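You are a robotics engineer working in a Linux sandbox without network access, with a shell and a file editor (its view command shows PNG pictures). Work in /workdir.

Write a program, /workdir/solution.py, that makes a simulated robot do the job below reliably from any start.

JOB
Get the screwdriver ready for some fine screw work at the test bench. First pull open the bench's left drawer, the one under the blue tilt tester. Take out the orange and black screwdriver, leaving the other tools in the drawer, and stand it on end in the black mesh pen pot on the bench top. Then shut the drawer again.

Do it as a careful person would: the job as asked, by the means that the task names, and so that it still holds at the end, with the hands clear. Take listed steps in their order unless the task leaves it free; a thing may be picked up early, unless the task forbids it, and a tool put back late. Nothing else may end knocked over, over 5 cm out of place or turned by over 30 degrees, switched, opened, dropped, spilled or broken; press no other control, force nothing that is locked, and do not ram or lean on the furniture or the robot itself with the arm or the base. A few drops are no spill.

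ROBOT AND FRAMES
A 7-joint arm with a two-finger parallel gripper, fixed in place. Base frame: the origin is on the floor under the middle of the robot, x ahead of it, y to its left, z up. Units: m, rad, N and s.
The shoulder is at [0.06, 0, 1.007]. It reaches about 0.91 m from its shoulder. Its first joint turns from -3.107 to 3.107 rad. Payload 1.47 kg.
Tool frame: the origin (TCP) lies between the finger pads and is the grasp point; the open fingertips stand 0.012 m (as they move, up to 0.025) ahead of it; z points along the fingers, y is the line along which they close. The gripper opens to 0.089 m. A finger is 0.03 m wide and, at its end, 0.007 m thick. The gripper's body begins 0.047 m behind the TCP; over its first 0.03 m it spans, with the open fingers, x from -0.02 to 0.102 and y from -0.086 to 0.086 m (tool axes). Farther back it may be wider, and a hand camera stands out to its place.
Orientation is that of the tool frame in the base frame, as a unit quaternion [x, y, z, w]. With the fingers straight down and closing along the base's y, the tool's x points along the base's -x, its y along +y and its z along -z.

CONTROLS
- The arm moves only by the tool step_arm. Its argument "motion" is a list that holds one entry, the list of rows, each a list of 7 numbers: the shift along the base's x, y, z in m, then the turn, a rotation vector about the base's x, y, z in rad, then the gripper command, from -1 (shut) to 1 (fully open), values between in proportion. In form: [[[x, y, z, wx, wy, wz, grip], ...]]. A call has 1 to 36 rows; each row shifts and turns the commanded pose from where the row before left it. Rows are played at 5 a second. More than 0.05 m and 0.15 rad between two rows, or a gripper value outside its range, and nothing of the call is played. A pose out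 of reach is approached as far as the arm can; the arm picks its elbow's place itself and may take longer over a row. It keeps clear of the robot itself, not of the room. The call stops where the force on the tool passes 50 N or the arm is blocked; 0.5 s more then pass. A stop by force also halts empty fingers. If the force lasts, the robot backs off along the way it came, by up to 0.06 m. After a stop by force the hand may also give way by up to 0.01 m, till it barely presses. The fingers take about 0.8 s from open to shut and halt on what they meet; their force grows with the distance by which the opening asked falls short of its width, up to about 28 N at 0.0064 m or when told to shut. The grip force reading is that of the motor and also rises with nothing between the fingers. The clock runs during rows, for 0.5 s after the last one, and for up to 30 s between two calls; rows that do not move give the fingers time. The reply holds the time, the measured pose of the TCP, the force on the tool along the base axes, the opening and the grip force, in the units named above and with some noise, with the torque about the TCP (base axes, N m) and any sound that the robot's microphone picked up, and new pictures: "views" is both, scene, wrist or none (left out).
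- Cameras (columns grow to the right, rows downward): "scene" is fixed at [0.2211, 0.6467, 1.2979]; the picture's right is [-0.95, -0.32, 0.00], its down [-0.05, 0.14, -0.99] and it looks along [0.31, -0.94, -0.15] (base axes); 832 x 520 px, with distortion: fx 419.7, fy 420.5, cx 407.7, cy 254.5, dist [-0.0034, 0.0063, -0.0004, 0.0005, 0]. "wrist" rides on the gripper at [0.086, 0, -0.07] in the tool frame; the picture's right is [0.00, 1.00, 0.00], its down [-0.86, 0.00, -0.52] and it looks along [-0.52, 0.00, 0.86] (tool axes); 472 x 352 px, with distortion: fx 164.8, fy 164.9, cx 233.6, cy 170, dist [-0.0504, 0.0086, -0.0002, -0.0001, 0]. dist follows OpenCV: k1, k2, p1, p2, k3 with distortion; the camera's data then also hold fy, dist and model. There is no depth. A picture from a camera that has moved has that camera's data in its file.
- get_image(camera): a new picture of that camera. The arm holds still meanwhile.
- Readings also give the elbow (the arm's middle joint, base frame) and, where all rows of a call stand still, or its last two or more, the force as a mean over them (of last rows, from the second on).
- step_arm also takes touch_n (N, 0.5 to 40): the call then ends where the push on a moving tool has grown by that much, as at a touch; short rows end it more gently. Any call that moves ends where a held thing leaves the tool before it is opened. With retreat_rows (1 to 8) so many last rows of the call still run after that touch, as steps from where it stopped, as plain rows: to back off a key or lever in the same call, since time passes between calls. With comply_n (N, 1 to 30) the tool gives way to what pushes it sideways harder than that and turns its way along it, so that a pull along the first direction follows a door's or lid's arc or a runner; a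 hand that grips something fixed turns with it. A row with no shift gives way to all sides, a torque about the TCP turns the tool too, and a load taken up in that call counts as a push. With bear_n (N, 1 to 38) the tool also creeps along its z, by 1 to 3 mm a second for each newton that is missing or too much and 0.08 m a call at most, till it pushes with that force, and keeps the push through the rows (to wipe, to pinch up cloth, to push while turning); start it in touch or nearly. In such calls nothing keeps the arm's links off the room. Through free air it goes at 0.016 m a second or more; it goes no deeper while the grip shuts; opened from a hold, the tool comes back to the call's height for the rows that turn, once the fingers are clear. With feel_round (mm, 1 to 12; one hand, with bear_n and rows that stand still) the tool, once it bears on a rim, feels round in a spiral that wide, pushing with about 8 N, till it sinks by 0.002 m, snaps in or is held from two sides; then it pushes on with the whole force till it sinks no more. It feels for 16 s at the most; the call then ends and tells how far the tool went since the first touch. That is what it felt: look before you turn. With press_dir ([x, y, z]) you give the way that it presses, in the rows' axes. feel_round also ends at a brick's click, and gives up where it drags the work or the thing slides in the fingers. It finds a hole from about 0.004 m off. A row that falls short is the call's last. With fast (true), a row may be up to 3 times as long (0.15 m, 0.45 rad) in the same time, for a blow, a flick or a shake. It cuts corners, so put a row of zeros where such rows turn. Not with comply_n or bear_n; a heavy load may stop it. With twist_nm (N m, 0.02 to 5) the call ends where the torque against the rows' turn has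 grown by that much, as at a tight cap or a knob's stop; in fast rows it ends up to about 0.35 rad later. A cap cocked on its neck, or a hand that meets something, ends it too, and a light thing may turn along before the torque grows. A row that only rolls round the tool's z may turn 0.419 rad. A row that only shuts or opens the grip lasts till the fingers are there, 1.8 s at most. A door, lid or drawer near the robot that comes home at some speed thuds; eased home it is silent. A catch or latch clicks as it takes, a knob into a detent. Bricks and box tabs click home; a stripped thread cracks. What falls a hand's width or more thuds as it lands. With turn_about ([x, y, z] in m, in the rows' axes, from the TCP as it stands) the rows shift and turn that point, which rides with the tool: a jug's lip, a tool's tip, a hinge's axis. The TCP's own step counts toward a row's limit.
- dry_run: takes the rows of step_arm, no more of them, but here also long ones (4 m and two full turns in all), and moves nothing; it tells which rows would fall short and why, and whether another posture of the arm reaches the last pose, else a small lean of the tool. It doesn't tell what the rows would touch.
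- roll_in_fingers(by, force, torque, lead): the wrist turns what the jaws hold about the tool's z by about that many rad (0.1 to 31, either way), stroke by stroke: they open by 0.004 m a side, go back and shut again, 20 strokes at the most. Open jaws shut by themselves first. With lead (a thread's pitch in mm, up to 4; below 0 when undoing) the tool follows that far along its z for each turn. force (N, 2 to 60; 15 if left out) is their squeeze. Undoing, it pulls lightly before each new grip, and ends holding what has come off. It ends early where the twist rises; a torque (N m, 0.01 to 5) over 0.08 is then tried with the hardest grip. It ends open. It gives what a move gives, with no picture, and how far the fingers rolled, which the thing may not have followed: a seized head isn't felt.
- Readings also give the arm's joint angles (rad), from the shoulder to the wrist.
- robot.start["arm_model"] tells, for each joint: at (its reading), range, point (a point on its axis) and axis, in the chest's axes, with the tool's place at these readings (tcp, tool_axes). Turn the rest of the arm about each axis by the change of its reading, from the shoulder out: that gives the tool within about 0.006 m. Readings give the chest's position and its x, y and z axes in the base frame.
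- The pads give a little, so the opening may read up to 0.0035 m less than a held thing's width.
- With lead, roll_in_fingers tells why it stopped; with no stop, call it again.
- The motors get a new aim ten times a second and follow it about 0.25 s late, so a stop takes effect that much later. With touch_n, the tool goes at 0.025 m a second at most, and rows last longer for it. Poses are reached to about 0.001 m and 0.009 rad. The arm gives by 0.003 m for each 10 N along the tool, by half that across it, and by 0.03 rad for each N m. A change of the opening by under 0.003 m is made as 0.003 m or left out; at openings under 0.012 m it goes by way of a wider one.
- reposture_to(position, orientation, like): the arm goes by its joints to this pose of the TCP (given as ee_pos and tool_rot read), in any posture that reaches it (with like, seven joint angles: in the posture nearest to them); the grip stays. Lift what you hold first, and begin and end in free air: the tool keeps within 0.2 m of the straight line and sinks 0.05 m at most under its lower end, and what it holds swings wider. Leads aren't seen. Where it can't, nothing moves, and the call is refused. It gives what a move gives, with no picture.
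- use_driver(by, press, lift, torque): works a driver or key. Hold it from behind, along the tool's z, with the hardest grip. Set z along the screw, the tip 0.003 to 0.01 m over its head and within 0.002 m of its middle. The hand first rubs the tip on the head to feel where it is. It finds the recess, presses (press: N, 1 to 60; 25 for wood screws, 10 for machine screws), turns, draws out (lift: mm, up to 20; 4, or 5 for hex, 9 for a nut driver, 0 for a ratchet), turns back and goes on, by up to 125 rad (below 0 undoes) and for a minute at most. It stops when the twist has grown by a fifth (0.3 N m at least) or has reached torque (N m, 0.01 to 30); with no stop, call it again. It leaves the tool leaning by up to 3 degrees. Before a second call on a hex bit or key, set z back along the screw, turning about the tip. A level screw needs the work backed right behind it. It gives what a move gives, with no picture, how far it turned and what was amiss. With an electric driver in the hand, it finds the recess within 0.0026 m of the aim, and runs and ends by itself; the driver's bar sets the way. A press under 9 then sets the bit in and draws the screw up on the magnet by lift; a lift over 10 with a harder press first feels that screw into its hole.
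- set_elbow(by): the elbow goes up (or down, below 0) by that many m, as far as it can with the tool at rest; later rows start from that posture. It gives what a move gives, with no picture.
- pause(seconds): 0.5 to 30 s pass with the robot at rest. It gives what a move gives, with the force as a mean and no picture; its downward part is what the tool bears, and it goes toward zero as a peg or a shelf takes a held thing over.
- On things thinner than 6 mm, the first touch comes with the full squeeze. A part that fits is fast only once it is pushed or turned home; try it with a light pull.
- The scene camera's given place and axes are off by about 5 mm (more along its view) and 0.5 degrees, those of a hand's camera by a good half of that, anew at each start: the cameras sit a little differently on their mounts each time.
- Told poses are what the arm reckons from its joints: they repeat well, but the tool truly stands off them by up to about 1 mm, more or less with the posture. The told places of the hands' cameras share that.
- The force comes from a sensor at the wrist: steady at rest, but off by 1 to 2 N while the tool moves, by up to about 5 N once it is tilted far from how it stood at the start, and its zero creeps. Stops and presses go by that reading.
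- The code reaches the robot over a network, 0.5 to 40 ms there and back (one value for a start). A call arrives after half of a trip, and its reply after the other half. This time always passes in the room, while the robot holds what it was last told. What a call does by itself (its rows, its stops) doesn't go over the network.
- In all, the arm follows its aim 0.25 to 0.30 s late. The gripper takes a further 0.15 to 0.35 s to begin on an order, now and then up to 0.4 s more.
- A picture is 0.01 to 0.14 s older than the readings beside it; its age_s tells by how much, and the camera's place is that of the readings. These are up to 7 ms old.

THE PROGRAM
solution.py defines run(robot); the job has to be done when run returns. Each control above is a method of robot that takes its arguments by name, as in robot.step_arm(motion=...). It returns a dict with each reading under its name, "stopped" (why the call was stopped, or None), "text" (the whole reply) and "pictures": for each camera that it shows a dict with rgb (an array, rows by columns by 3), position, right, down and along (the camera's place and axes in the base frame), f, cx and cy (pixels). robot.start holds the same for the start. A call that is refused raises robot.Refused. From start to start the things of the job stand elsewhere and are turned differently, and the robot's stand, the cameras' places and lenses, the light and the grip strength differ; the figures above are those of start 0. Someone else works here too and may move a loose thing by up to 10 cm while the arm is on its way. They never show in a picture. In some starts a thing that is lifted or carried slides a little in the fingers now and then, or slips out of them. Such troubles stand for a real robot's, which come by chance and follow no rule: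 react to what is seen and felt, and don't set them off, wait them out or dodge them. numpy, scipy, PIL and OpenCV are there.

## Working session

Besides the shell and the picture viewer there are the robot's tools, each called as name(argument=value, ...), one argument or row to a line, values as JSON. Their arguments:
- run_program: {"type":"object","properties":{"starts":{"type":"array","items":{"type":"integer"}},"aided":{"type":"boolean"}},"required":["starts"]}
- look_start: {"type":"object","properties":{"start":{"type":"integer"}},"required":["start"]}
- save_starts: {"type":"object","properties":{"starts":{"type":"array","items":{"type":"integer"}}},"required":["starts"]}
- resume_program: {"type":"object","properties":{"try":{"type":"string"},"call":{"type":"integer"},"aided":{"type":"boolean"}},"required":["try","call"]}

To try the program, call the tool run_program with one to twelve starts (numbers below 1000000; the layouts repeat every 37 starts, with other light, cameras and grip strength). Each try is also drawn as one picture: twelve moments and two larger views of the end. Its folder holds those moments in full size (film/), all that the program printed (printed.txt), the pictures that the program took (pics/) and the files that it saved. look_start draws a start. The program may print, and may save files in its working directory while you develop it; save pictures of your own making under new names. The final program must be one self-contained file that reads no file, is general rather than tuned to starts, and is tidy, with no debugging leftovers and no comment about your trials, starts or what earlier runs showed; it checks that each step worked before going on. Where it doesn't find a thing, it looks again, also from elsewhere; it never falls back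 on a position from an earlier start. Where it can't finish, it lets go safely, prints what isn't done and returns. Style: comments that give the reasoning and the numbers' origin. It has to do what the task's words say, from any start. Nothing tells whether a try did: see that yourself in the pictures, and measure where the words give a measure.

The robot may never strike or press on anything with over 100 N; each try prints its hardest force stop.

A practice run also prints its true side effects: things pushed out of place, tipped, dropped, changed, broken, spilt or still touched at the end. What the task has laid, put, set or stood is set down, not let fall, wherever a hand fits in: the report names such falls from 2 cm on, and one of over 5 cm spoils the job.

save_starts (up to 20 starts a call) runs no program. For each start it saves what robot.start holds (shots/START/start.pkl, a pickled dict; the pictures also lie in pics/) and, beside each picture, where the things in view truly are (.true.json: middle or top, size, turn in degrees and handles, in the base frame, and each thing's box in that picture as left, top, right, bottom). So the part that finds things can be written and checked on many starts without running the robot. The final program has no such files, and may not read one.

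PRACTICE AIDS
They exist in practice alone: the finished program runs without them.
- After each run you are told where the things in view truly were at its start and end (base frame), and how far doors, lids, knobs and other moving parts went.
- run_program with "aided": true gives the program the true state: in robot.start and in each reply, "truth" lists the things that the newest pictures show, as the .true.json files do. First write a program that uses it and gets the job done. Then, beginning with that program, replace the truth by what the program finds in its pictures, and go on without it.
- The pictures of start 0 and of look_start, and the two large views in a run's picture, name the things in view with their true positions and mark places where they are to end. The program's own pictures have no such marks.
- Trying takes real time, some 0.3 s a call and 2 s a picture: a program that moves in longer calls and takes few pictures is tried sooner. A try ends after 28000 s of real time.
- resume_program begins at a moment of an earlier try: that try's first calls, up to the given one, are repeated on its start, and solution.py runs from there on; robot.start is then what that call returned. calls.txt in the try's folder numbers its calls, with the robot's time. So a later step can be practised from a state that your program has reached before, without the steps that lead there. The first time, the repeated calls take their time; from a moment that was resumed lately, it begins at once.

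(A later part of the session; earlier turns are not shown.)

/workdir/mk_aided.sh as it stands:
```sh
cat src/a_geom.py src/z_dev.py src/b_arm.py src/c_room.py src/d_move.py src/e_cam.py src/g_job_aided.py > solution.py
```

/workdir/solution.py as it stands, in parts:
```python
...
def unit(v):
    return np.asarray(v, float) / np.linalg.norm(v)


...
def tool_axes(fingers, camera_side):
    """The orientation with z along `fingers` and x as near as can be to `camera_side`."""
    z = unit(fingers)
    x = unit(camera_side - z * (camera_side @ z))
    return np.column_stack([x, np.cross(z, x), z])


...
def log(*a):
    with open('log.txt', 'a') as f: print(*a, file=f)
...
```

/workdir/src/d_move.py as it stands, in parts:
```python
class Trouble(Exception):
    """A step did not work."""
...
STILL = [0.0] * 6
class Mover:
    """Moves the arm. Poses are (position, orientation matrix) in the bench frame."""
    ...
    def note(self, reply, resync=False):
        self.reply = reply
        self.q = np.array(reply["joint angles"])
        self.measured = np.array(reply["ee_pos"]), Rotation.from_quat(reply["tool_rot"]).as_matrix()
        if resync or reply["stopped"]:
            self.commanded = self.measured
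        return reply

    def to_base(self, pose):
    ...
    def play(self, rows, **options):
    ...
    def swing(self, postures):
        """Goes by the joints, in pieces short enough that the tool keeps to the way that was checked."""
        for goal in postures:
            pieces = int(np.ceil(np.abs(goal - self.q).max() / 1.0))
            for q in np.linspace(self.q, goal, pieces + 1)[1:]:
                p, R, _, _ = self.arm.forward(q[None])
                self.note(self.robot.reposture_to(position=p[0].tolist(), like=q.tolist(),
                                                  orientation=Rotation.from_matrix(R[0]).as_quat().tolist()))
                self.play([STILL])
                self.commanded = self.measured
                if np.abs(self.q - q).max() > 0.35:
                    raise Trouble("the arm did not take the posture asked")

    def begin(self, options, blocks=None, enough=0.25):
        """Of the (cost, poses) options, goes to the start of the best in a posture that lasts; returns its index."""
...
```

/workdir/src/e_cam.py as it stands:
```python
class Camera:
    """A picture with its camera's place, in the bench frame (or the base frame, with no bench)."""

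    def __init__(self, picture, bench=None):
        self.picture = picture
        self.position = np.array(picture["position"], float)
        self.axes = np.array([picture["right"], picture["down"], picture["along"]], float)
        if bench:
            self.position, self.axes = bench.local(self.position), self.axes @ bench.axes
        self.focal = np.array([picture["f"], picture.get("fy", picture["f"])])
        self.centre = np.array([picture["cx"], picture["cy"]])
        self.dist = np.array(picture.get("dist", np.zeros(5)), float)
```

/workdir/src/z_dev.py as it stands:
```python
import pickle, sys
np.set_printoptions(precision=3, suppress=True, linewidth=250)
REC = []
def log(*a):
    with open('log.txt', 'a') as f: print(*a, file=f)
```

View /workdir/v/a.png

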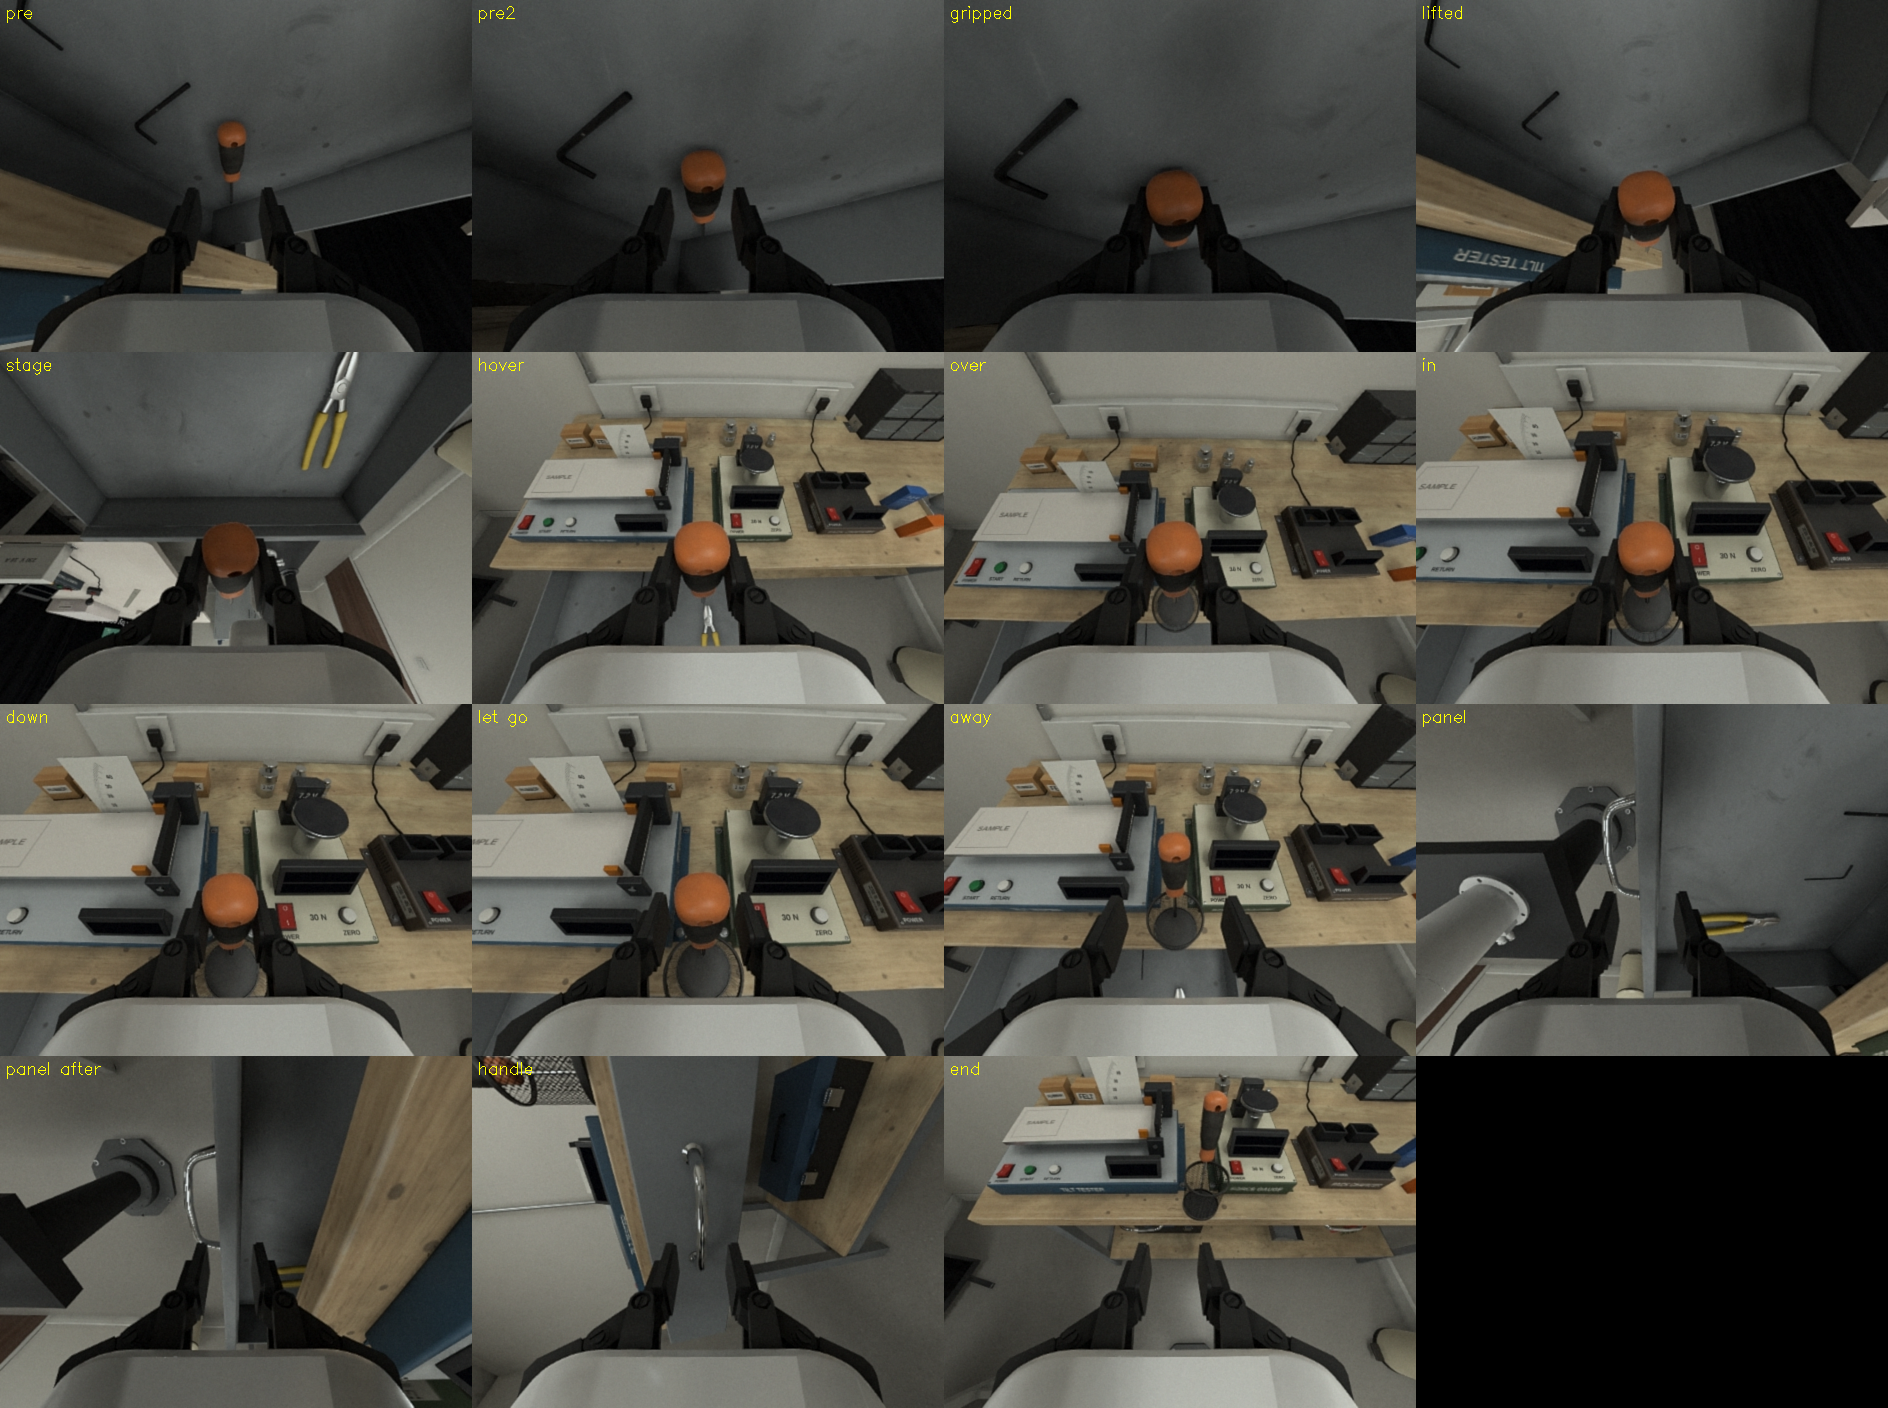

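```bash
cd /workdir; for s in 3 5 9; do sed -n '/^grasp/,$p' runs/007_start$s/log.txt | sed 's/array//g; s/np.float64//g; s/  */ /g' | cut -c1-230 | grep -E '^(grasp|SNAP|LOST|MOVED|stopped|width )' | grep -v -E 'SNAP (panel|pre)'; done; grep -E 'SNAP drawer' runs/007*/log.txt | sed 's/array//g' | cut -c1-140
```

```text
grasp (1, 0, 8, 0.065, (0.015), (0.0251)) 0
width 0.0335 [0.3, -0.2, 0.4]
SNAP gripped tcp [-0.164 -0.282 0.777] drv (([-0.146, -0.344, 0.762]), ([-0.316, 0.949, 0. ])) inhand (([-0.064, -0. , 0.015]), ([ 1. , -0.001, 0.002])) pot (([0.155, 0.019, 0.949]), 0)
SNAP lifted tcp [-0.159 -0.281 0.92 ] drv (([-0.139, -0.342, 0.905]), ([-0.337, 0.941, 0. ])) inhand (([-0.065, 0.002, 0.015]), ([ 1. , -0.024, 0.005])) pot (([0.155, 0.019, 0.949]), 0)
SNAP stage tcp [-0.005 -0.191 1. ] drv (([-0.006, -0.126, 0.985]), ([ 0.018, -1. , 0. ])) inhand (([-0.065, 0. , 0.015]), ([ 1. , -0.012, 0.003])) pot (([0.155, 0.019, 0.949]), 0)
SNAP hover tcp [ 0.154 -0.088 1.163] drv (([ 0.153, -0.06 , 1.224]), ([ 0.018, -0.196, -0.98 ])) inhand (([-0.066, 0.001, 0.014]), ([ 1. , -0.014, 0.017])) pot (([0.155, 0.019, 0.949]), 0)
SNAP over tcp [0.155 0.021 1.162] drv (([0.155, 0.049, 1.223]), ([ 0. , -0.196, -0.981])) inhand (([-0.066, 0. , 0.013]), ([ 0.999, -0.008, 0.033])) pot (([0.155, 0.019, 0.949]), 0)
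SNAP in tcp [0.154 0.021 1.059] drv (([0.154, 0.049, 1.12 ]), ([ 0. , -0.196, -0.981])) inhand (([-0.066, 0.001, 0.013]), ([ 0.999, -0.008, 0.033])) pot (([0.155, 0.019, 0.949]), 0)
stopped in row 8: the force on the tool changed by as much as was asked; the commanded pose now lies on the row's line, as far along as the tool got [0.7, -0.6, 0.2]
SNAP down tcp [0.154 0.04 1.045] drv (([0.154, 0.068, 1.106]), ([ 0. , -0.196, -0.981])) inhand (([-0.066, 0. , 0.013]), ([ 0.999, -0.008, 0.031])) pot (([0.155, 0.019, 0.949]), 0)
SNAP let go tcp [0.155 0.04 1.045] drv (([0.17 , 0.125, 1.073]), ([-0.142, -0.726, -0.673])) inhand (([-0.046, -0.015, 0.077]), ([ 0.821, 0.136, -0.555])) pot (([0.155, 0.018, 0.949]), 0)
SNAP away tcp [ 0.155 -0.038 1.063] drv (([0.17 , 0.125, 1.073]), ([-0.142, -0.726, -0.673])) inhand (([-0.046, -0.015, 0.157]), ([ 0.821, 0.136, -0.555])) pot (([0.155, 0.018, 0.949]), 0)
SNAP handle tcp [-0.001 -0.202 0.811] drv (([0.17 , 0.125, 1.073]), ([-0.142, -0.726, -0.673])) inhand (([ 0.171, -0.324, 0.266]), ([-0.14 , 0.81 , -0.569])) pot (([0.155, 0.018, 0.949]), 0)
width 0.0113
SNAP end tcp [ 0.1 -0.17 1.12] drv (([0.17 , 0.125, 1.073]), ([-0.142, -0.726, -0.673])) inhand (([0.13 , 0.07 , 0.269]), ([-0.967, -0.141, -0.212])) pot (([0.155, 0.018, 0.949]), 0)
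grasp (-1, 10, 0, 0.065, (0.0133), (0.0217)) 0
width 0.0328 [0.3, 1.0, 0.0]
SNAP gripped tcp [-0.148 -0.225 0.775] drv (([-0.115, -0.277, 0.762]), ([-0.53 , 0.848, 0. ])) inhand (([0.064, 0. , 0.002]), ([-0.985, -0.005, 0.171])) pot (([0.155, 0.019, 0.949]), 0)
SNAP lifted tcp [-0.144 -0.231 0.92 ] drv (([-0.111, -0.283, 0.907]), ([-0.53 , 0.848, 0. ])) inhand (([0.064, 0. , 0.002]), ([-0.985, -0.005, 0.171])) pot (([0.155, 0.019, 0.949]), 0)
SNAP stage tcp [ 0.002 -0.191 1. ] drv (([ 0.003, -0.128, 0.988]), ([-0., -1., 0.])) inhand (([0.064, 0.001, 0.001]), ([-0.985, -0.004, 0.17 ])) pot (([0.155, 0.019, 0.949]), 0)
SNAP hover tcp [ 0.154 -0.086 1.165] drv (([ 0.154, -0.06 , 1.223]), ([ 0. , -0.213, -0.977])) inhand (([0.063, 0. , 0.002]), ([-0.985, -0.005, 0.172])) pot (([0.155, 0.019, 0.949]), 0)
SNAP over tcp [0.154 0.025 1.165] drv (([0.154, 0.051, 1.223]), ([ 0. , -0.213, -0.977])) inhand (([0.063, 0.001, 0.002]), ([-0.987, -0.007, 0.162])) pot (([0.155, 0.019, 0.949]), 0)
SNAP in tcp [0.154 0.025 1.062] drv (([0.154, 0.05 , 1.12 ]), ([ 0. , -0.21 , -0.978])) inhand (([0.063, 0. , 0.002]), ([-0.986, -0.007, 0.165])) pot (([0.155, 0.019, 0.949]), 0)
stopped in row 9: the force on the tool changed by as much as was asked; the commanded pose now lies on the row's line, as far along as the tool got [-1.3, 1.3, -2.9]
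SNAP down tcp [0.154 0.044 1.048] drv (([0.154, 0.07 , 1.106]), ([ 0. , -0.213, -0.977])) inhand (([0.063, 0.001, 0.002]), ([-0.987, -0.006, 0.161])) pot (([0.155, 0.019, 0.949]), 0)
SNAP let go tcp [0.154 0.044 1.048] drv (([0.155, 0.129, 1.071]), ([ 0. , -0.758, -0.652])) inhand (([0.053, 0.002, 0.07 ]), ([-0.888, -0.009, -0.459])) pot (([0.155, 0.019, 0.949]), 0)
SNAP away tcp [ 0.153 -0.03 1.078] drv (([0.155, 0.129, 1.071]), ([ 0. , -0.758, -0.652])) inhand (([0.053, 0.002, 0.15 ]), ([-0.891, -0.014, -0.454])) pot (([0.155, 0.019, 0.949]), 0)
SNAP handle tcp [ 0. -0.202 0.811] drv (([0.155, 0.129, 1.071]), ([ 0. , -0.758, -0.652])) inhand (([ 0.154, -0.323, 0.27 ]), ([ 0.002, 0.797, -0.605])) pot (([0.155, 0.019, 0.949]), 0)
width 0.0112
SNAP end tcp [ 0.1 -0.17 1.12] drv (([0.155, 0.129, 1.071]), ([ 0. , -0.758, -0.652])) inhand (([0.131, 0.056, 0.273]), ([-0.969, -0.001, -0.245])) pot (([0.155, 0.019, 0.949]), 0)
grasp (-1, 10, -15, 0.035, (0.02), (0.0141)) 0
width 0.0324 [0.3, 0.4, 0.2]
SNAP gripped tcp [-0.215 -0.185 0.78 ] drv (([-0.21 , -0.154, 0.762]), ([-0.301, -0.954, 0. ])) inhand (([0.034, 0. , 0.013]), ([-0.985, 0. , 0.175])) pot (([0.155, 0.019, 0.949]), 0)
SNAP lifted tcp [-0.203 -0.181 0.919] drv (([-0.198, -0.15 , 0.901]), ([-0.301, -0.954, 0. ])) inhand (([ 0.034, -0. , 0.014]), ([-0.985, -0.001, 0.17 ])) pot (([0.155, 0.019, 0.949]), 0)
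SNAP stage tcp [-0.03 -0.19 1. ] drv (([-0.03 , -0.158, 0.981]), ([-0., -1., 0.])) inhand (([0.034, 0. , 0.013]), ([-0.985, -0.003, 0.172])) pot (([0.155, 0.019, 0.949]), 0)
SNAP hover tcp [ 0.155 -0.084 1.196] drv (([ 0.156, -0.058, 1.221]), ([ 0. , -0.222, -0.975])) inhand (([0.034, 0. , 0.014]), ([-0.987, 0. , 0.162])) pot (([0.155, 0.019, 0.949]), 0)
SNAP over tcp [0.155 0.025 1.196] drv (([0.156, 0.05 , 1.223]), ([ 0. , -0.198, -0.98 ])) inhand (([0.034, 0.001, 0.013]), ([-0.986, -0.001, 0.169])) pot (([0.155, 0.019, 0.949]), 0)
SNAP in tcp [0.154 0.026 1.093] drv (([0.155, 0.051, 1.12 ]), ([ 0. , -0.198, -0.98 ])) inhand (([0.034, 0. , 0.014]), ([-0.986, 0.001, 0.168])) pot (([0.155, 0.019, 0.949]), 0)
stopped in row 9: the force on the tool changed by as much as was asked; the commanded pose now lies on the row's line, as far along as the tool got [0.0, -0.1, 0.2]
SNAP down tcp [0.154 0.044 1.08 ] drv (([0.155, 0.069, 1.106]), ([ 0. , -0.201, -0.979])) inhand (([0.034, 0.001, 0.014]), ([-0.987, 0.001, 0.163])) pot (([0.155, 0.019, 0.949]), 0)
SNAP let go tcp [0.154 0.044 1.08 ] drv (([0.153, 0.073, 1.105]), ([ 0. , -0.225, -0.974])) inhand (([ 0.035, -0.001, 0.018]), ([-0.99 , 0.001, 0.139])) pot (([0.155, 0.019, 0.949]), 0)
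SNAP away tcp [ 0.154 -0.03 1.108] drv (([0.153, 0.073, 1.105]), ([ 0. , -0.225, -0.974])) inhand (([ 0.035, -0. , 0.097]), ([-0.99 , -0. , 0.141])) pot (([0.155, 0.019, 0.949]), 0)
SNAP handle tcp [ 0. -0.201 0.811] drv (([0.153, 0.073, 1.105]), ([ 0. , -0.225, -0.974])) inhand (([ 0.152, -0.345, 0.207]), ([ 0.002, 1. , -0.016])) pot (([0.155, 0.019, 0.949]), 0)
width 0.0113
SNAP end tcp [ 0.1 -0.17 1.12] drv (([0.153, 0.073, 1.105]), ([ 0. , -0.225, -0.974])) inhand (([0.128, 0.054, 0.208]), ([-0.926, -0.003, 0.377])) pot (([0.155, 0.019, 0.949]), 0)
runs/007_start1/log.txt:SNAP drawer tcp [-0.   -0.25  1.02] drv (([-0.101, -0.088,  0.762]), ([-0.827,  0.563,  0.   ])) inhand (([ 0.022, -
runs/007_start1/log.txt:SNAP drawer tcp [-0.12  -0.269  0.95 ] drv (([-0.101, -0.088,  0.762]), ([-0.827,  0.563,  0.   ])) inhand (([0.084,
runs/007_start14/log.txt:SNAP drawer tcp [ 0.   -0.25  1.02] drv (([-0.169, -0.055,  0.762]), ([0.959, 0.284, 0.   ])) inhand (([ 0.052, -0.
runs/007_start14/log.txt:SNAP drawer tcp [-0.12 -0.27  0.95] drv (([-0.169, -0.055,  0.762]), ([0.959, 0.284, 0.   ])) inhand (([ 0.115, -0.
runs/007_start3/log.txt:SNAP drawer tcp [-0.   -0.25  1.02] drv (([-0.146, -0.344,  0.762]), ([-0.316,  0.949,  0.   ])) inhand (([-0.204, -
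runs/007_start3/log.txt:SNAP drawer tcp [-0.12 -0.27  0.95] drv (([-0.146, -0.344,  0.762]), ([-0.316,  0.949,  0.   ])) inhand (([-0.146, -
runs/007_start5/log.txt:SNAP drawer tcp [-0.   -0.25  1.02] drv (([-0.115, -0.277,  0.762]), ([-0.53 ,  0.848,  0.   ])) inhand (([-0.145, -
runs/007_start5/log.txt:SNAP drawer tcp [-0.12 -0.27  0.95] drv (([-0.115, -0.277,  0.762]), ([-0.53 ,  0.848,  0.   ])) inhand (([-0.086,  
runs/007_start9/log.txt:SNAP drawer tcp [-0.   -0.25  1.02] drv (([-0.21 , -0.154,  0.762]), ([-0.301, -0.954,  0.   ])) inhand (([-0.037, -
runs/007_start9/log.txt:SNAP drawer tcp [-0.12 -0.27  0.95] drv (([-0.21 , -0.154,  0.762]), ([-0.301, -0.954,  0.   ])) inhand (([ 0.025, -
```

```bash
cd /workdir; python3 - <<'E'
s=open('src/d_move.py').read()
s=s.replace('''                self.play([STILL])
                self.commanded = self.measured
                if np.abs(self.q - q).max() > 0.35:
                    raise Trouble("the arm did not take the posture asked")
''','''                self.commanded = self.measured
                log('   swing', q, self.q - q, self.reply['t'], self.reply['stopped'], self.reply['text'][:100] if self.reply['text'][0] != 't' else '')  # DEV
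''')
open('src/d_move.py','w').write(s)
E
cat > src/x1.py <<'E'
def job(robot):
    m = Mover(robot)
    sh = m.arm.shoulder
    out = unit((m.measured[0] - sh) * [1, 1, 0])
    m.begin([(0, [(sh * [1, 1, 0] + out * 0.42 + Z * 1.25, tool_axes(out - Z * 0.9, Z))])])
    p,R=m.measured
    r=robot.dry_run(motion=[[[0,0,-0.1,0,0,0,1],[-0.4,0.2,-0.2,0,0,0,1]]]); log(r['text'], list(r))
E
sh mk_aided.sh; cat src/x1.py >> solution.py; grep -n -E "^(6[0-9]|7[0-9]|5[0-9]) " runs/007_start5/calls.txt | tr '\n' ';'; sed 's/array//g' runs/007_start5/log.txt | grep -E '^(begin|SNAP)' | cut -c1-60 | head -30 | tr '\n' ';'; ls runs/007_start5/pics | grep wrist.png | tr '\n' ' '
```

```text
50:50 68.6 s reposture_to;51:51 69.3 s step_arm;52:52 71.0 s reposture_to;53:53 71.8 s step_arm;54:54 72.8 s step_arm;55:55 74.0 s reposture_to;56:56 74.8 s step_arm;57:57 75.8 s step_arm;58:58 78.5 s step_arm;59:59 89.5 s reposture_to;60:60 90.3 s step_arm;61:61 91.8 s reposture_to;62:62 92.6 s step_arm;63:63 95.2 s reposture_to;64:64 96.8 s step_arm;65:65 97.5 s step_arm;66:66 98.5 s step_arm;67:67 99.7 s step_arm;68:68 100.7 s step_arm;69:69 102.5 s step_arm;70:70 104.3 s step_arm;71:71 105.2 s step_arm;72:72 107.0 s step_arm;73:73 108.0 s step_arm;74:74 113.0 s step_arm;75:75 114.0 s step_arm;76:76 117.0 s step_arm;77:77 118.0 s step_arm;78:78 119.8 s step_arm;79:79 120.7 s step_arm;begin 0 1 cost 0.00 total 0.65 ease 1.89 [-0.01  -0.8   -0.3;begin 0 4 cost 0.00 total 0.25 ease 2.48 [-0.402 -0.21  -0.7;SNAP bench tcp [-0.05  -0.17   1.121] drv None inhand None p;begin 0 4 cost 0.00 total 0.50 ease 2.33 [-0.104  0.707 -1.1;SNAP bench tcp [-0.02 -0.17  0.93] drv None inhand None pot ;begin 5 10 cost 0.00 total 0.35 ease 1.14 [-0.344  1.698 -1.;SNAP handle tcp [-0.    -0.061  0.811] drv None inhand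 None ;begin 3 6 cost 0.00 total 0.82 ease 1.58 [-1.121  0.648 -0.3;SNAP panel tcp [-0.    -0.092  0.916] drv (([-0.116, -0.005,;SNAP panel after tcp [ 0.    -0.366  0.916] drv (([-0.115, -;begin 0 5 cost 0.00 total 0.43 ease 2.01 [-1.237 -0.289 -0.0;SNAP drawer tcp [-0.   -0.25  1.02] drv (([-0.115, -0.277,  ;begin 0 5 cost 0.00 total 0.13 ease 2.67 [-1.181 -0.065  0.1;SNAP drawer tcp [-0.12 -0.27  0.95] drv (([-0.115, -0.277,  ;begin 0 101 cost 0.73 total 1.67 ease 1.13 [ 0.102  1.423 -1;SNAP pre tcp [-0.138 -0.24   0.884] drv (([-0.115, -0.277,  ;SNAP pre2 tcp [-0.146 -0.229  0.804] drv (([-0.115, -0.277, ;SNAP gripped tcp [-0.148 -0.225  0.775] drv (([-0.115, -0.27;SNAP lifted tcp [-0.144 -0.231  0.92 ] drv (([-0.111, -0.283;SNAP stage tcp [ 0.002 -0.191  1.   ] drv (([ 0.003, -0.128,;SNAP hover tcp [ 0.154 -0.086  1.165] drv (([ 0.154, -0.06 ,;SNAP over tcp [0.154 0.025 1.165] drv (([0.154, 0.051, 1.223;SNAP in tcp [0.154 0.025 1.062] drv (([0.154, 0.05 , 1.12 ]);SNAP down tcp [0.154 0.044 1.048] drv (([0.154, 0.07 , 1.106;SNAP let go tcp [0.154 0.044 1.048] drv (([0.155, 0.129, 1.0;SNAP away tcp [ 0.153 -0.03   1.078] drv (([0.155, 0.129, 1.;begin 3 6 cost 0.00 total 0.48 ease 1.57 [ 0.472  0.976 -1.9;SNAP panel tcp [ 0.    -0.365  0.916] drv None inhand None p;SNAP panel after tcp [ 0.    -0.092  0.916] drv None inhand ;begin 0 10 cost 0.00 total 0.98 ease 1.02 [-0.238  0.658 -0.;000_wrist.png 008_wrist.png 011_wrist.png 017_wrist.png 026_wrist.png 050_wrist.png 058_wrist.png 066_wrist.png 070_wrist.png 081_wrist.png 083_wrist.png 087_wrist.png 090_wrist.png 093_wrist.png 095_wrist.png 098_wrist.png 100_wrist.png 104_wrist.png 106_wrist.png 110_wrist.png 118_wrist.png 125_wrist.png 138_wrist.png 156_wrist.png 
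```

run_program(
  starts=[0,2],
  aided=true,
)

```text
start 0: the program ran to its end; ended at 5 s after 4 calls; force stops 0; side effects: none; picture: runs/008_start0/film.png
truly, at the start (base frame, m): left test bench drawer middle [0.731, -0.469, 0.778], slid to 0.0 (shut 0.0, open 0.415); pen pot middle [0.506, -0.463, 0.949], turned -45.0 degrees
truly, at the end (base frame, m): left test bench drawer middle [0.731, -0.469, 0.778], slid to 0.0 (shut 0.0, open 0.415); pen pot middle [0.506, -0.463, 0.949], turned -45.0 degrees
truly, parts that move: left test bench drawer slides from 0 (shut) to 415 (open) mm: 0 at the start, 0 to 0 on the way, 0 at the end

start 2: the program ran to its end; ended at 3 s after 3 calls; force stops 0; side effects: none; picture: runs/008_start2/film.png
truly, at the start (base frame, m): left test bench drawer middle [0.135, -0.899, 0.778], slid to 0.0 (shut 0.0, open 0.415); pen pot middle [-0.02, -0.735, 0.949], turned -90.0 degrees
truly, at the end (base frame, m): left test bench drawer middle [0.135, -0.899, 0.778], slid to 0.0 (shut 0.0, open 0.415); pen pot middle [-0.02, -0.735, 0.949], turned -90.0 degrees
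truly, parts that move: left test bench drawer slides from 0 (shut) to 415 (open) mm: 0 at the start, 0 to 0 on the way, 0 at the end
```

```bash
cd /workdir; cat runs/008*/log.txt
```

```text
begin 0 1 cost 0.00 total 0.78 ease 2.35 [-1.844 -1.228  0.55   2.116  1.308  1.593 -0.837] 1
   swing [-1.925 -0.987  0.553  1.699  0.831  2.091  1.051] [ 0.082  0.039  0.012  0.011 -0.047 -0.054  0.04 ] 1.8 None 
   swing [-1.884 -1.107  0.551  1.908  1.069  1.842  0.107] [ 0.193  0.103  0.021  0.015 -0.134 -0.154  0.081] 3.5 None 
   swing [-1.844 -1.228  0.55   2.116  1.308  1.593 -0.837] [ 0.422  0.231  0.005  0.033 -0.299 -0.375  0.135] 5.2 None 
would fall short: row 2 (row 2: the arm would meet the robot's body; short by 0.288 m and 0.0 rad; no clear posture reaches the last pose from here) ['stopped', 'text', 'would fall short', 'truth', 'pictures']
begin 0 1 cost 0.00 total 0.59 ease 1.06 [-0.244 -0.976 -0.547  2.154 -0.975  1.184  0.682] 1
   swing [-0.751 -0.613 -0.311  1.706 -0.498  1.659  1.24 ] [-0.017 -0.001  0.007  0.004  0.009 -0.008 -0.008] 1.4 None 
   swing [-0.244 -0.976 -0.547  2.154 -0.975  1.184  0.682] [-0.512  0.187  0.184  0.049  0.411 -0.283 -0.275] 3.2 None 
would fall short: row 2 (row 2: the arm would meet the robot's body; short by 0.217 m and 0.0 rad; another posture of the arm reaches the last pose) ['stopped', 'text', 'would fall short', 'truth', 'pictures']
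```

```bash
cd /workdir; ls; ls runs; wc -l src/*; cat mk_aided.sh; nproc; free -g
```

```text
__pycache__
base.py
cam.py
kin.py
mk_aided.sh
mont.py
pics
runs
shots
solution.py
src
start0
t1.py
t2.py
t3.py
tab.py
v
003_start0
004_start2
005_start14
005_start27
005_start9
006_start14
006_start9
007_start0
007_start1
007_start14
007_start2
007_start3
007_start4
007_start5
007_start9
008_start0
008_start2
   67 src/a_geom.py
   90 src/b_arm.py
   51 src/c_room.py
  152 src/d_move.py
   12 src/e_cam.py
  224 src/g_job_aided.py
    7 src/x1.py
    5 src/z_dev.py
  608 total
cat src/a_geom.py src/z_dev.py src/b_arm.py src/c_room.py src/d_move.py src/e_cam.py src/g_job_aided.py > solution.py
2
               total        used        free      shared  buff/cache   available
Mem:               3           0           3           0           0           3
Swap:              0           0           0
```

```bash
cd /workdir; cat src/a_geom.py src/z_dev.py src/b_arm.py src/c_room.py
```

```text
import cv2
import numpy as np
from scipy.optimize import minimize
from scipy.spatial.transform import Rotation

X, Y, Z = np.eye(3)


def unit(v):
    return np.asarray(v, float) / np.linalg.norm(v)


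def turn(axis, degrees):
    return Rotation.from_rotvec(unit(axis) * np.radians(degrees)).as_matrix()


def rotvec(R):
    return Rotation.from_matrix(R).as_rotvec()


def tool_axes(fingers, camera_side):
    """The orientation with z along `fingers` and x as near as can be to `camera_side`."""
    z = unit(fingers)
    x = unit(camera_side - z * (camera_side @ z))
    return np.column_stack([x, np.cross(z, x), z])


def between(a, b, shift=0.025, angle=0.1):
    """Even steps of a straight move from pose a (left out) to pose b."""
    d, w = b[0] - a[0], rotvec(b[1] @ a[1].T)
    n = int(max(1, np.ceil(np.linalg.norm(d) / shift), np.ceil(np.linalg.norm(w) / angle)))
    return [(a[0] + d * k / n, Rotation.from_rotvec(w * k / n).as_matrix() @ a[1]) for k in range(1, n + 1)]


def along(poses, **steps):
    return [poses[0]] + [s for a, b in zip(poses, poses[1:]) for s in between(a, b, **steps)]


def beads(a, b, r0, r1=None, n=2):
    """Spheres (x, y, z, radius) in a row."""
    return np.linspace([*a, r0], [*b, r0 if r1 is None else r1], n)


def fingertip(width):
    """How far the tips stand ahead of the TCP: they swing on 0.055 m links, 0.012 open to 0.025 shut."""
    return np.sqrt(0.055 ** 2 - (width / 2 - 0.009) ** 2) - 0.030


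def hand_spheres(width):
    """The gripper and its camera at an opening, in the tool frame."""
    tip, y = fingertip(width), width / 2
    parts = []
    for side in (-1, 1):
        for x in (-0.011, 0, 0.011):
            parts.append(beads((x, side * (y + 0.004), tip - 0.004), (x, side * (y + 0.006), tip - 0.035),
                               0.004, 0.006, 5))
        for x in (-0.006, 0.006):
            parts.append(beads((x, side * (y + 0.012), tip - 0.043), (x, side * (y + 0.028), tip - 0.063),
                               0.010, 0.013, 3))
            parts.append(beads((x, side * (y + 0.028), tip - 0.075), (x, side * 0.042, -0.09), 0.013))
        parts.append(beads((0, side * 0.02, -0.085), (0, side * 0.012, -0.135), 0.036, 0.04, 3))
        parts.append(beads((0, side * 0.012, -0.066), (0, side * 0.034, -0.066), 0.021))
        parts.append(beads((0.087, side * 0.006, -0.073), (0.089, side * 0.006, -0.083), 0.018))
    parts.append(beads((0.075, 0, -0.088), (0.045, 0, -0.11), 0.012, n=3))
    parts.append(beads((-0.04, 0, -0.105), (-0.04, 0, -0.125), 0.022))
    parts.append(beads((0, 0, -0.17), (0, 0, -0.25), 0.055, 0.046, 4))
    return np.vstack(parts)
import pickle, sys
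np.set_printoptions(precision=3, suppress=True, linewidth=250)
REC = []
def log(*a):
    with open('log.txt', 'a') as f: print(*a, file=f)
class Arm:
    """Kinematics for whole batches of postures (rows of seven joint angles)."""

    def __init__(self, start):
        model, chest = start["arm_model"], np.array(start["chest position"])
        self.at, self.range = np.array(model["at"]), np.array(model["range"])
        self.points = np.array(model["point"]) + chest
        self.axes = np.array([unit(a) for a in model["axis"]])
        self.tcp = np.array(model["tcp"]) + chest
        self.tool = Rotation.from_quat(start["tool_rot"]).as_matrix()
        self.shoulder = self.points[1]
        self.cross = [np.cross(a, np.eye(3)).T for a in self.axes]

    def forward(self, Q):
        """TCP, orientation, and each joint's point and axis."""
        R, t = np.tile(np.eye(3), (len(Q), 1, 1)), np.zeros((len(Q), 3))
        points, axes = [], []
        for i, K in enumerate(self.cross):
            points.append(R @ self.points[i] + t)
            axes.append(R @ self.axes[i])
            angle = (Q[:, i] - self.at[i])[:, None, None]
            R = R @ (np.eye(3) + np.sin(angle) * K + (1 - np.cos(angle)) * (K @ K))
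            t = points[-1] - R @ self.points[i]
        return R @ self.tcp + t, R @ self.tool, np.stack(points, 1), np.stack(axes, 1)

    def towards(self, Q, pose, damping=1e-6):
        """One step of least joint motion to the pose; also the error that it sets out to remove."""
        p, R, points, axes = self.forward(Q)
        J = np.concatenate([np.cross(axes, p[:, None] - points), axes], 2)
        error = np.hstack([pose[0] - p, rotvec(pose[1] @ R.transpose(0, 2, 1))])
        step = J @ np.linalg.solve(J.transpose(0, 2, 1) @ J + damping * np.eye(6), error[..., None])
        return step[..., 0], np.linalg.norm(error, axis=1)

    def postures(self, pose, seeds=150):
        """Many different postures that reach the pose."""
        Q = np.random.default_rng(0).uniform(*self.range.T, (seeds, 7))
        for _ in range(30):
            step, error = self.towards(Q, pose, 1e-4)
            Q = Q + step / np.maximum(1, np.abs(step).max(1, keepdims=True) / 0.6)
            Q = (Q + np.pi) % (2 * np.pi) - np.pi
        return Q[(error < 1e-3) & (self.joint_room(Q) > 0.1)]

    def follow(self, Q, poses):
        """The postures along a path. step_arm takes the least joint motion, so they can be foretold."""
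        trail, strain = [], np.zeros(len(Q))
        for pose in poses:
            before = Q
            for _ in range(2):
                step, error = self.towards(Q, pose)
                Q = Q + np.clip(step, -0.5, 0.5)
            strain = np.maximum(strain, np.abs(Q - before).max(1) + 10 * error)
            trail.append(Q)
        return np.stack(trail, 1), strain

    def joint_room(self, Q):
        return np.minimum(Q - self.range[:, 0], self.range[:, 1] - Q).min(-1)

    def link_spheres(self, Q):
        """Centres and radii of spheres round upper arm, elbow, forearm and wrist."""
        _, _, P, A = self.forward(Q)
        shoulder, elbow, wrist = P[:, 1], P[:, 3], P[:, 4]
        balls = [(shoulder + A[:, 1] * 0.085, 0.06), (shoulder + A[:, 2] * 0.11 + A[:, 1] * 0.085, 0.06),
                 (shoulder + A[:, 2] * 0.12, 0.06), (shoulder + A[:, 2] * 0.21, 0.055),
                 (elbow, 0.06), (elbow - A[:, 3] * 0.09, 0.06),
                 (wrist - A[:, 4] * 0.29 - A[:, 3] * 0.085, 0.06), (wrist - A[:, 4] * 0.25 - A[:, 3] * 0.02, 0.055),
                 (wrist - A[:, 4] * 0.17, 0.05), (wrist - A[:, 4] * 0.09 + A[:, 5] * 0.03, 0.055),
                 (wrist + A[:, 5] * 0.045, 0.05), (wrist - A[:, 5] * 0.02, 0.05)]
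        return np.stack([c for c, _ in balls], 1), np.array([r for _, r in balls])

    def own_gap(self, links, radii, hand, hand_radii):
        """Least gap of forearm and hand to the upper arm and to the stand (column, plate, camera mast)."""
        far = np.concatenate([links[:, 8:], hand], 1)
        far_radii = np.r_[radii[8:], hand_radii]
        upper = np.linalg.norm(far[:, :, None] - links[:, None, :4], axis=-1) - far_radii[:, None] - radii[:4]
        sx, sy, sz = self.shoulder
        plate = sz - 0.267
        stand = np.array([[sx, sy, 0, sx, sy, sz + 0.01, 0.065], [-0.14, -0.135, 0, 0.155, 0.215, plate, 0],
                          [-0.11, 0.175, 0, -0.11, 0.175, 1.7, 0.04], [-0.11, 0.175, 1.55, -0.05, 0.175, 1.7, 0.1]])
        return np.minimum.reduce([upper.min((1, 2)), gap(far, far_radii, stand),
                                  gap(links[:, 3:8], radii[3:8], stand[1:])])


def gap(centres, radii, blocks):
    """Least gap between spheres (last but one axis) and blocks: rows of low corner, high corner, rounding."""
    least = np.full(centres.shape[:-2], np.inf)
    for block in blocks:
        out = np.maximum(block[:3] - centres, centres - block[3:6])
        distance = np.linalg.norm(np.maximum(out, 0), axis=-1) + np.minimum(out.max(-1), 0)
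        least = np.minimum(least, (distance - radii).min(-1) - block[6])
    return least
# Bench frame: origin on the floor under the shut drawer's handle, x to the right along the bench,
# y into the bench, z up. The furniture's own measures were triangulated from hand camera pictures.
TOP, EDGE, LEFT_END = 0.900, -0.012, -0.405  # the top's height, front edge and left end
TOP_UNDERSIDE = 0.860
BAR = 0.798                                  # the handle bar's height; it is 0.012 thick
PANEL_FACE, PANEL_BACK, PANEL_TOP = 0.038, 0.057, 0.858
FLOOR, SIDE, SIDE_TOP = 0.747, 0.278, 0.832  # the drawer's floor, and its side walls' inner face and top
TRAVEL = 0.415
POT_RADIUS, POT_HEIGHT, POT_FLOOR = 0.040, 0.098, 0.005
LENGTH, HANDLE, HANDLE_RADIUS = 0.204, 0.103, 0.0165  # the screwdriver


class Bench:
    """Where the bench stands, how far its drawer is out, and what the arm has to keep clear of."""

    def __init__(self, x, y, degrees):
        self.place = np.array([x, y, degrees], float)
        self.origin, self.axes = np.array([x, y, 0.0]), turn(Z, degrees)
        self.opened = 0.0
        self.pot = None

    def to_base(self, pose):
        return self.origin + self.axes @ pose[0], self.axes @ pose[1]

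    def local(self, points):
        return (points - self.origin) @ self.axes

    def blocks(self, drawer=True, pot=True):
        out = self.opened
        rows = [[LEFT_END, EDGE, TOP_UNDERSIDE, 2, 1, TOP, 0], [-0.37, PANEL_FACE, 0, 2, 1, TOP, 0],
                [0.45, -0.01, 0.78, 2, 1, 0.81, 0], [-3, 0.7, 0, 3, 1, 3, 0],   # other handles, wall
                [-0.33, 0.05, TOP, 0.11, 1, 0.95, 0], [0.2, 0.05, TOP, 2, 1, 0.96, 0],  # instruments
                [-0.33, 0.08, TOP, 2, 1, 0.99, 0], [-0.33, 0.17, TOP, 2, 1, 1.08, 0]]
        if drawer:
            rows += [[-0.29, PANEL_FACE - out, 0.73, 0.29, PANEL_BACK - out, PANEL_TOP, 0],
                     [-0.065, -out, BAR, 0.065, PANEL_FACE - out, BAR, 0.007],
                     [-0.29, PANEL_FACE - out, 0.73, 0.29, 1, FLOOR, 0],
                     [-0.3, PANEL_FACE - out, 0.73, -SIDE, 1, SIDE_TOP, 0],
                     [SIDE, PANEL_FACE - out, 0.73, 0.3, 1, SIDE_TOP, 0]]
        if pot and self.pot is not None:
            rows.append([*(self.pot - 0.03), TOP, *(self.pot + 0.03), TOP + POT_HEIGHT - 0.01, 0.012])
        return np.array(rows, float)


def sweep(poses, spheres):
    """The centres of spheres that ride with the tool, at each of the poses."""
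    return np.array([p + spheres[:, :3] @ R.T for p, R in poses])


def path_gap(poses, spheres, blocks):
    return gap(sweep(along(poses), spheres), spheres[:, 3], blocks).min()
```

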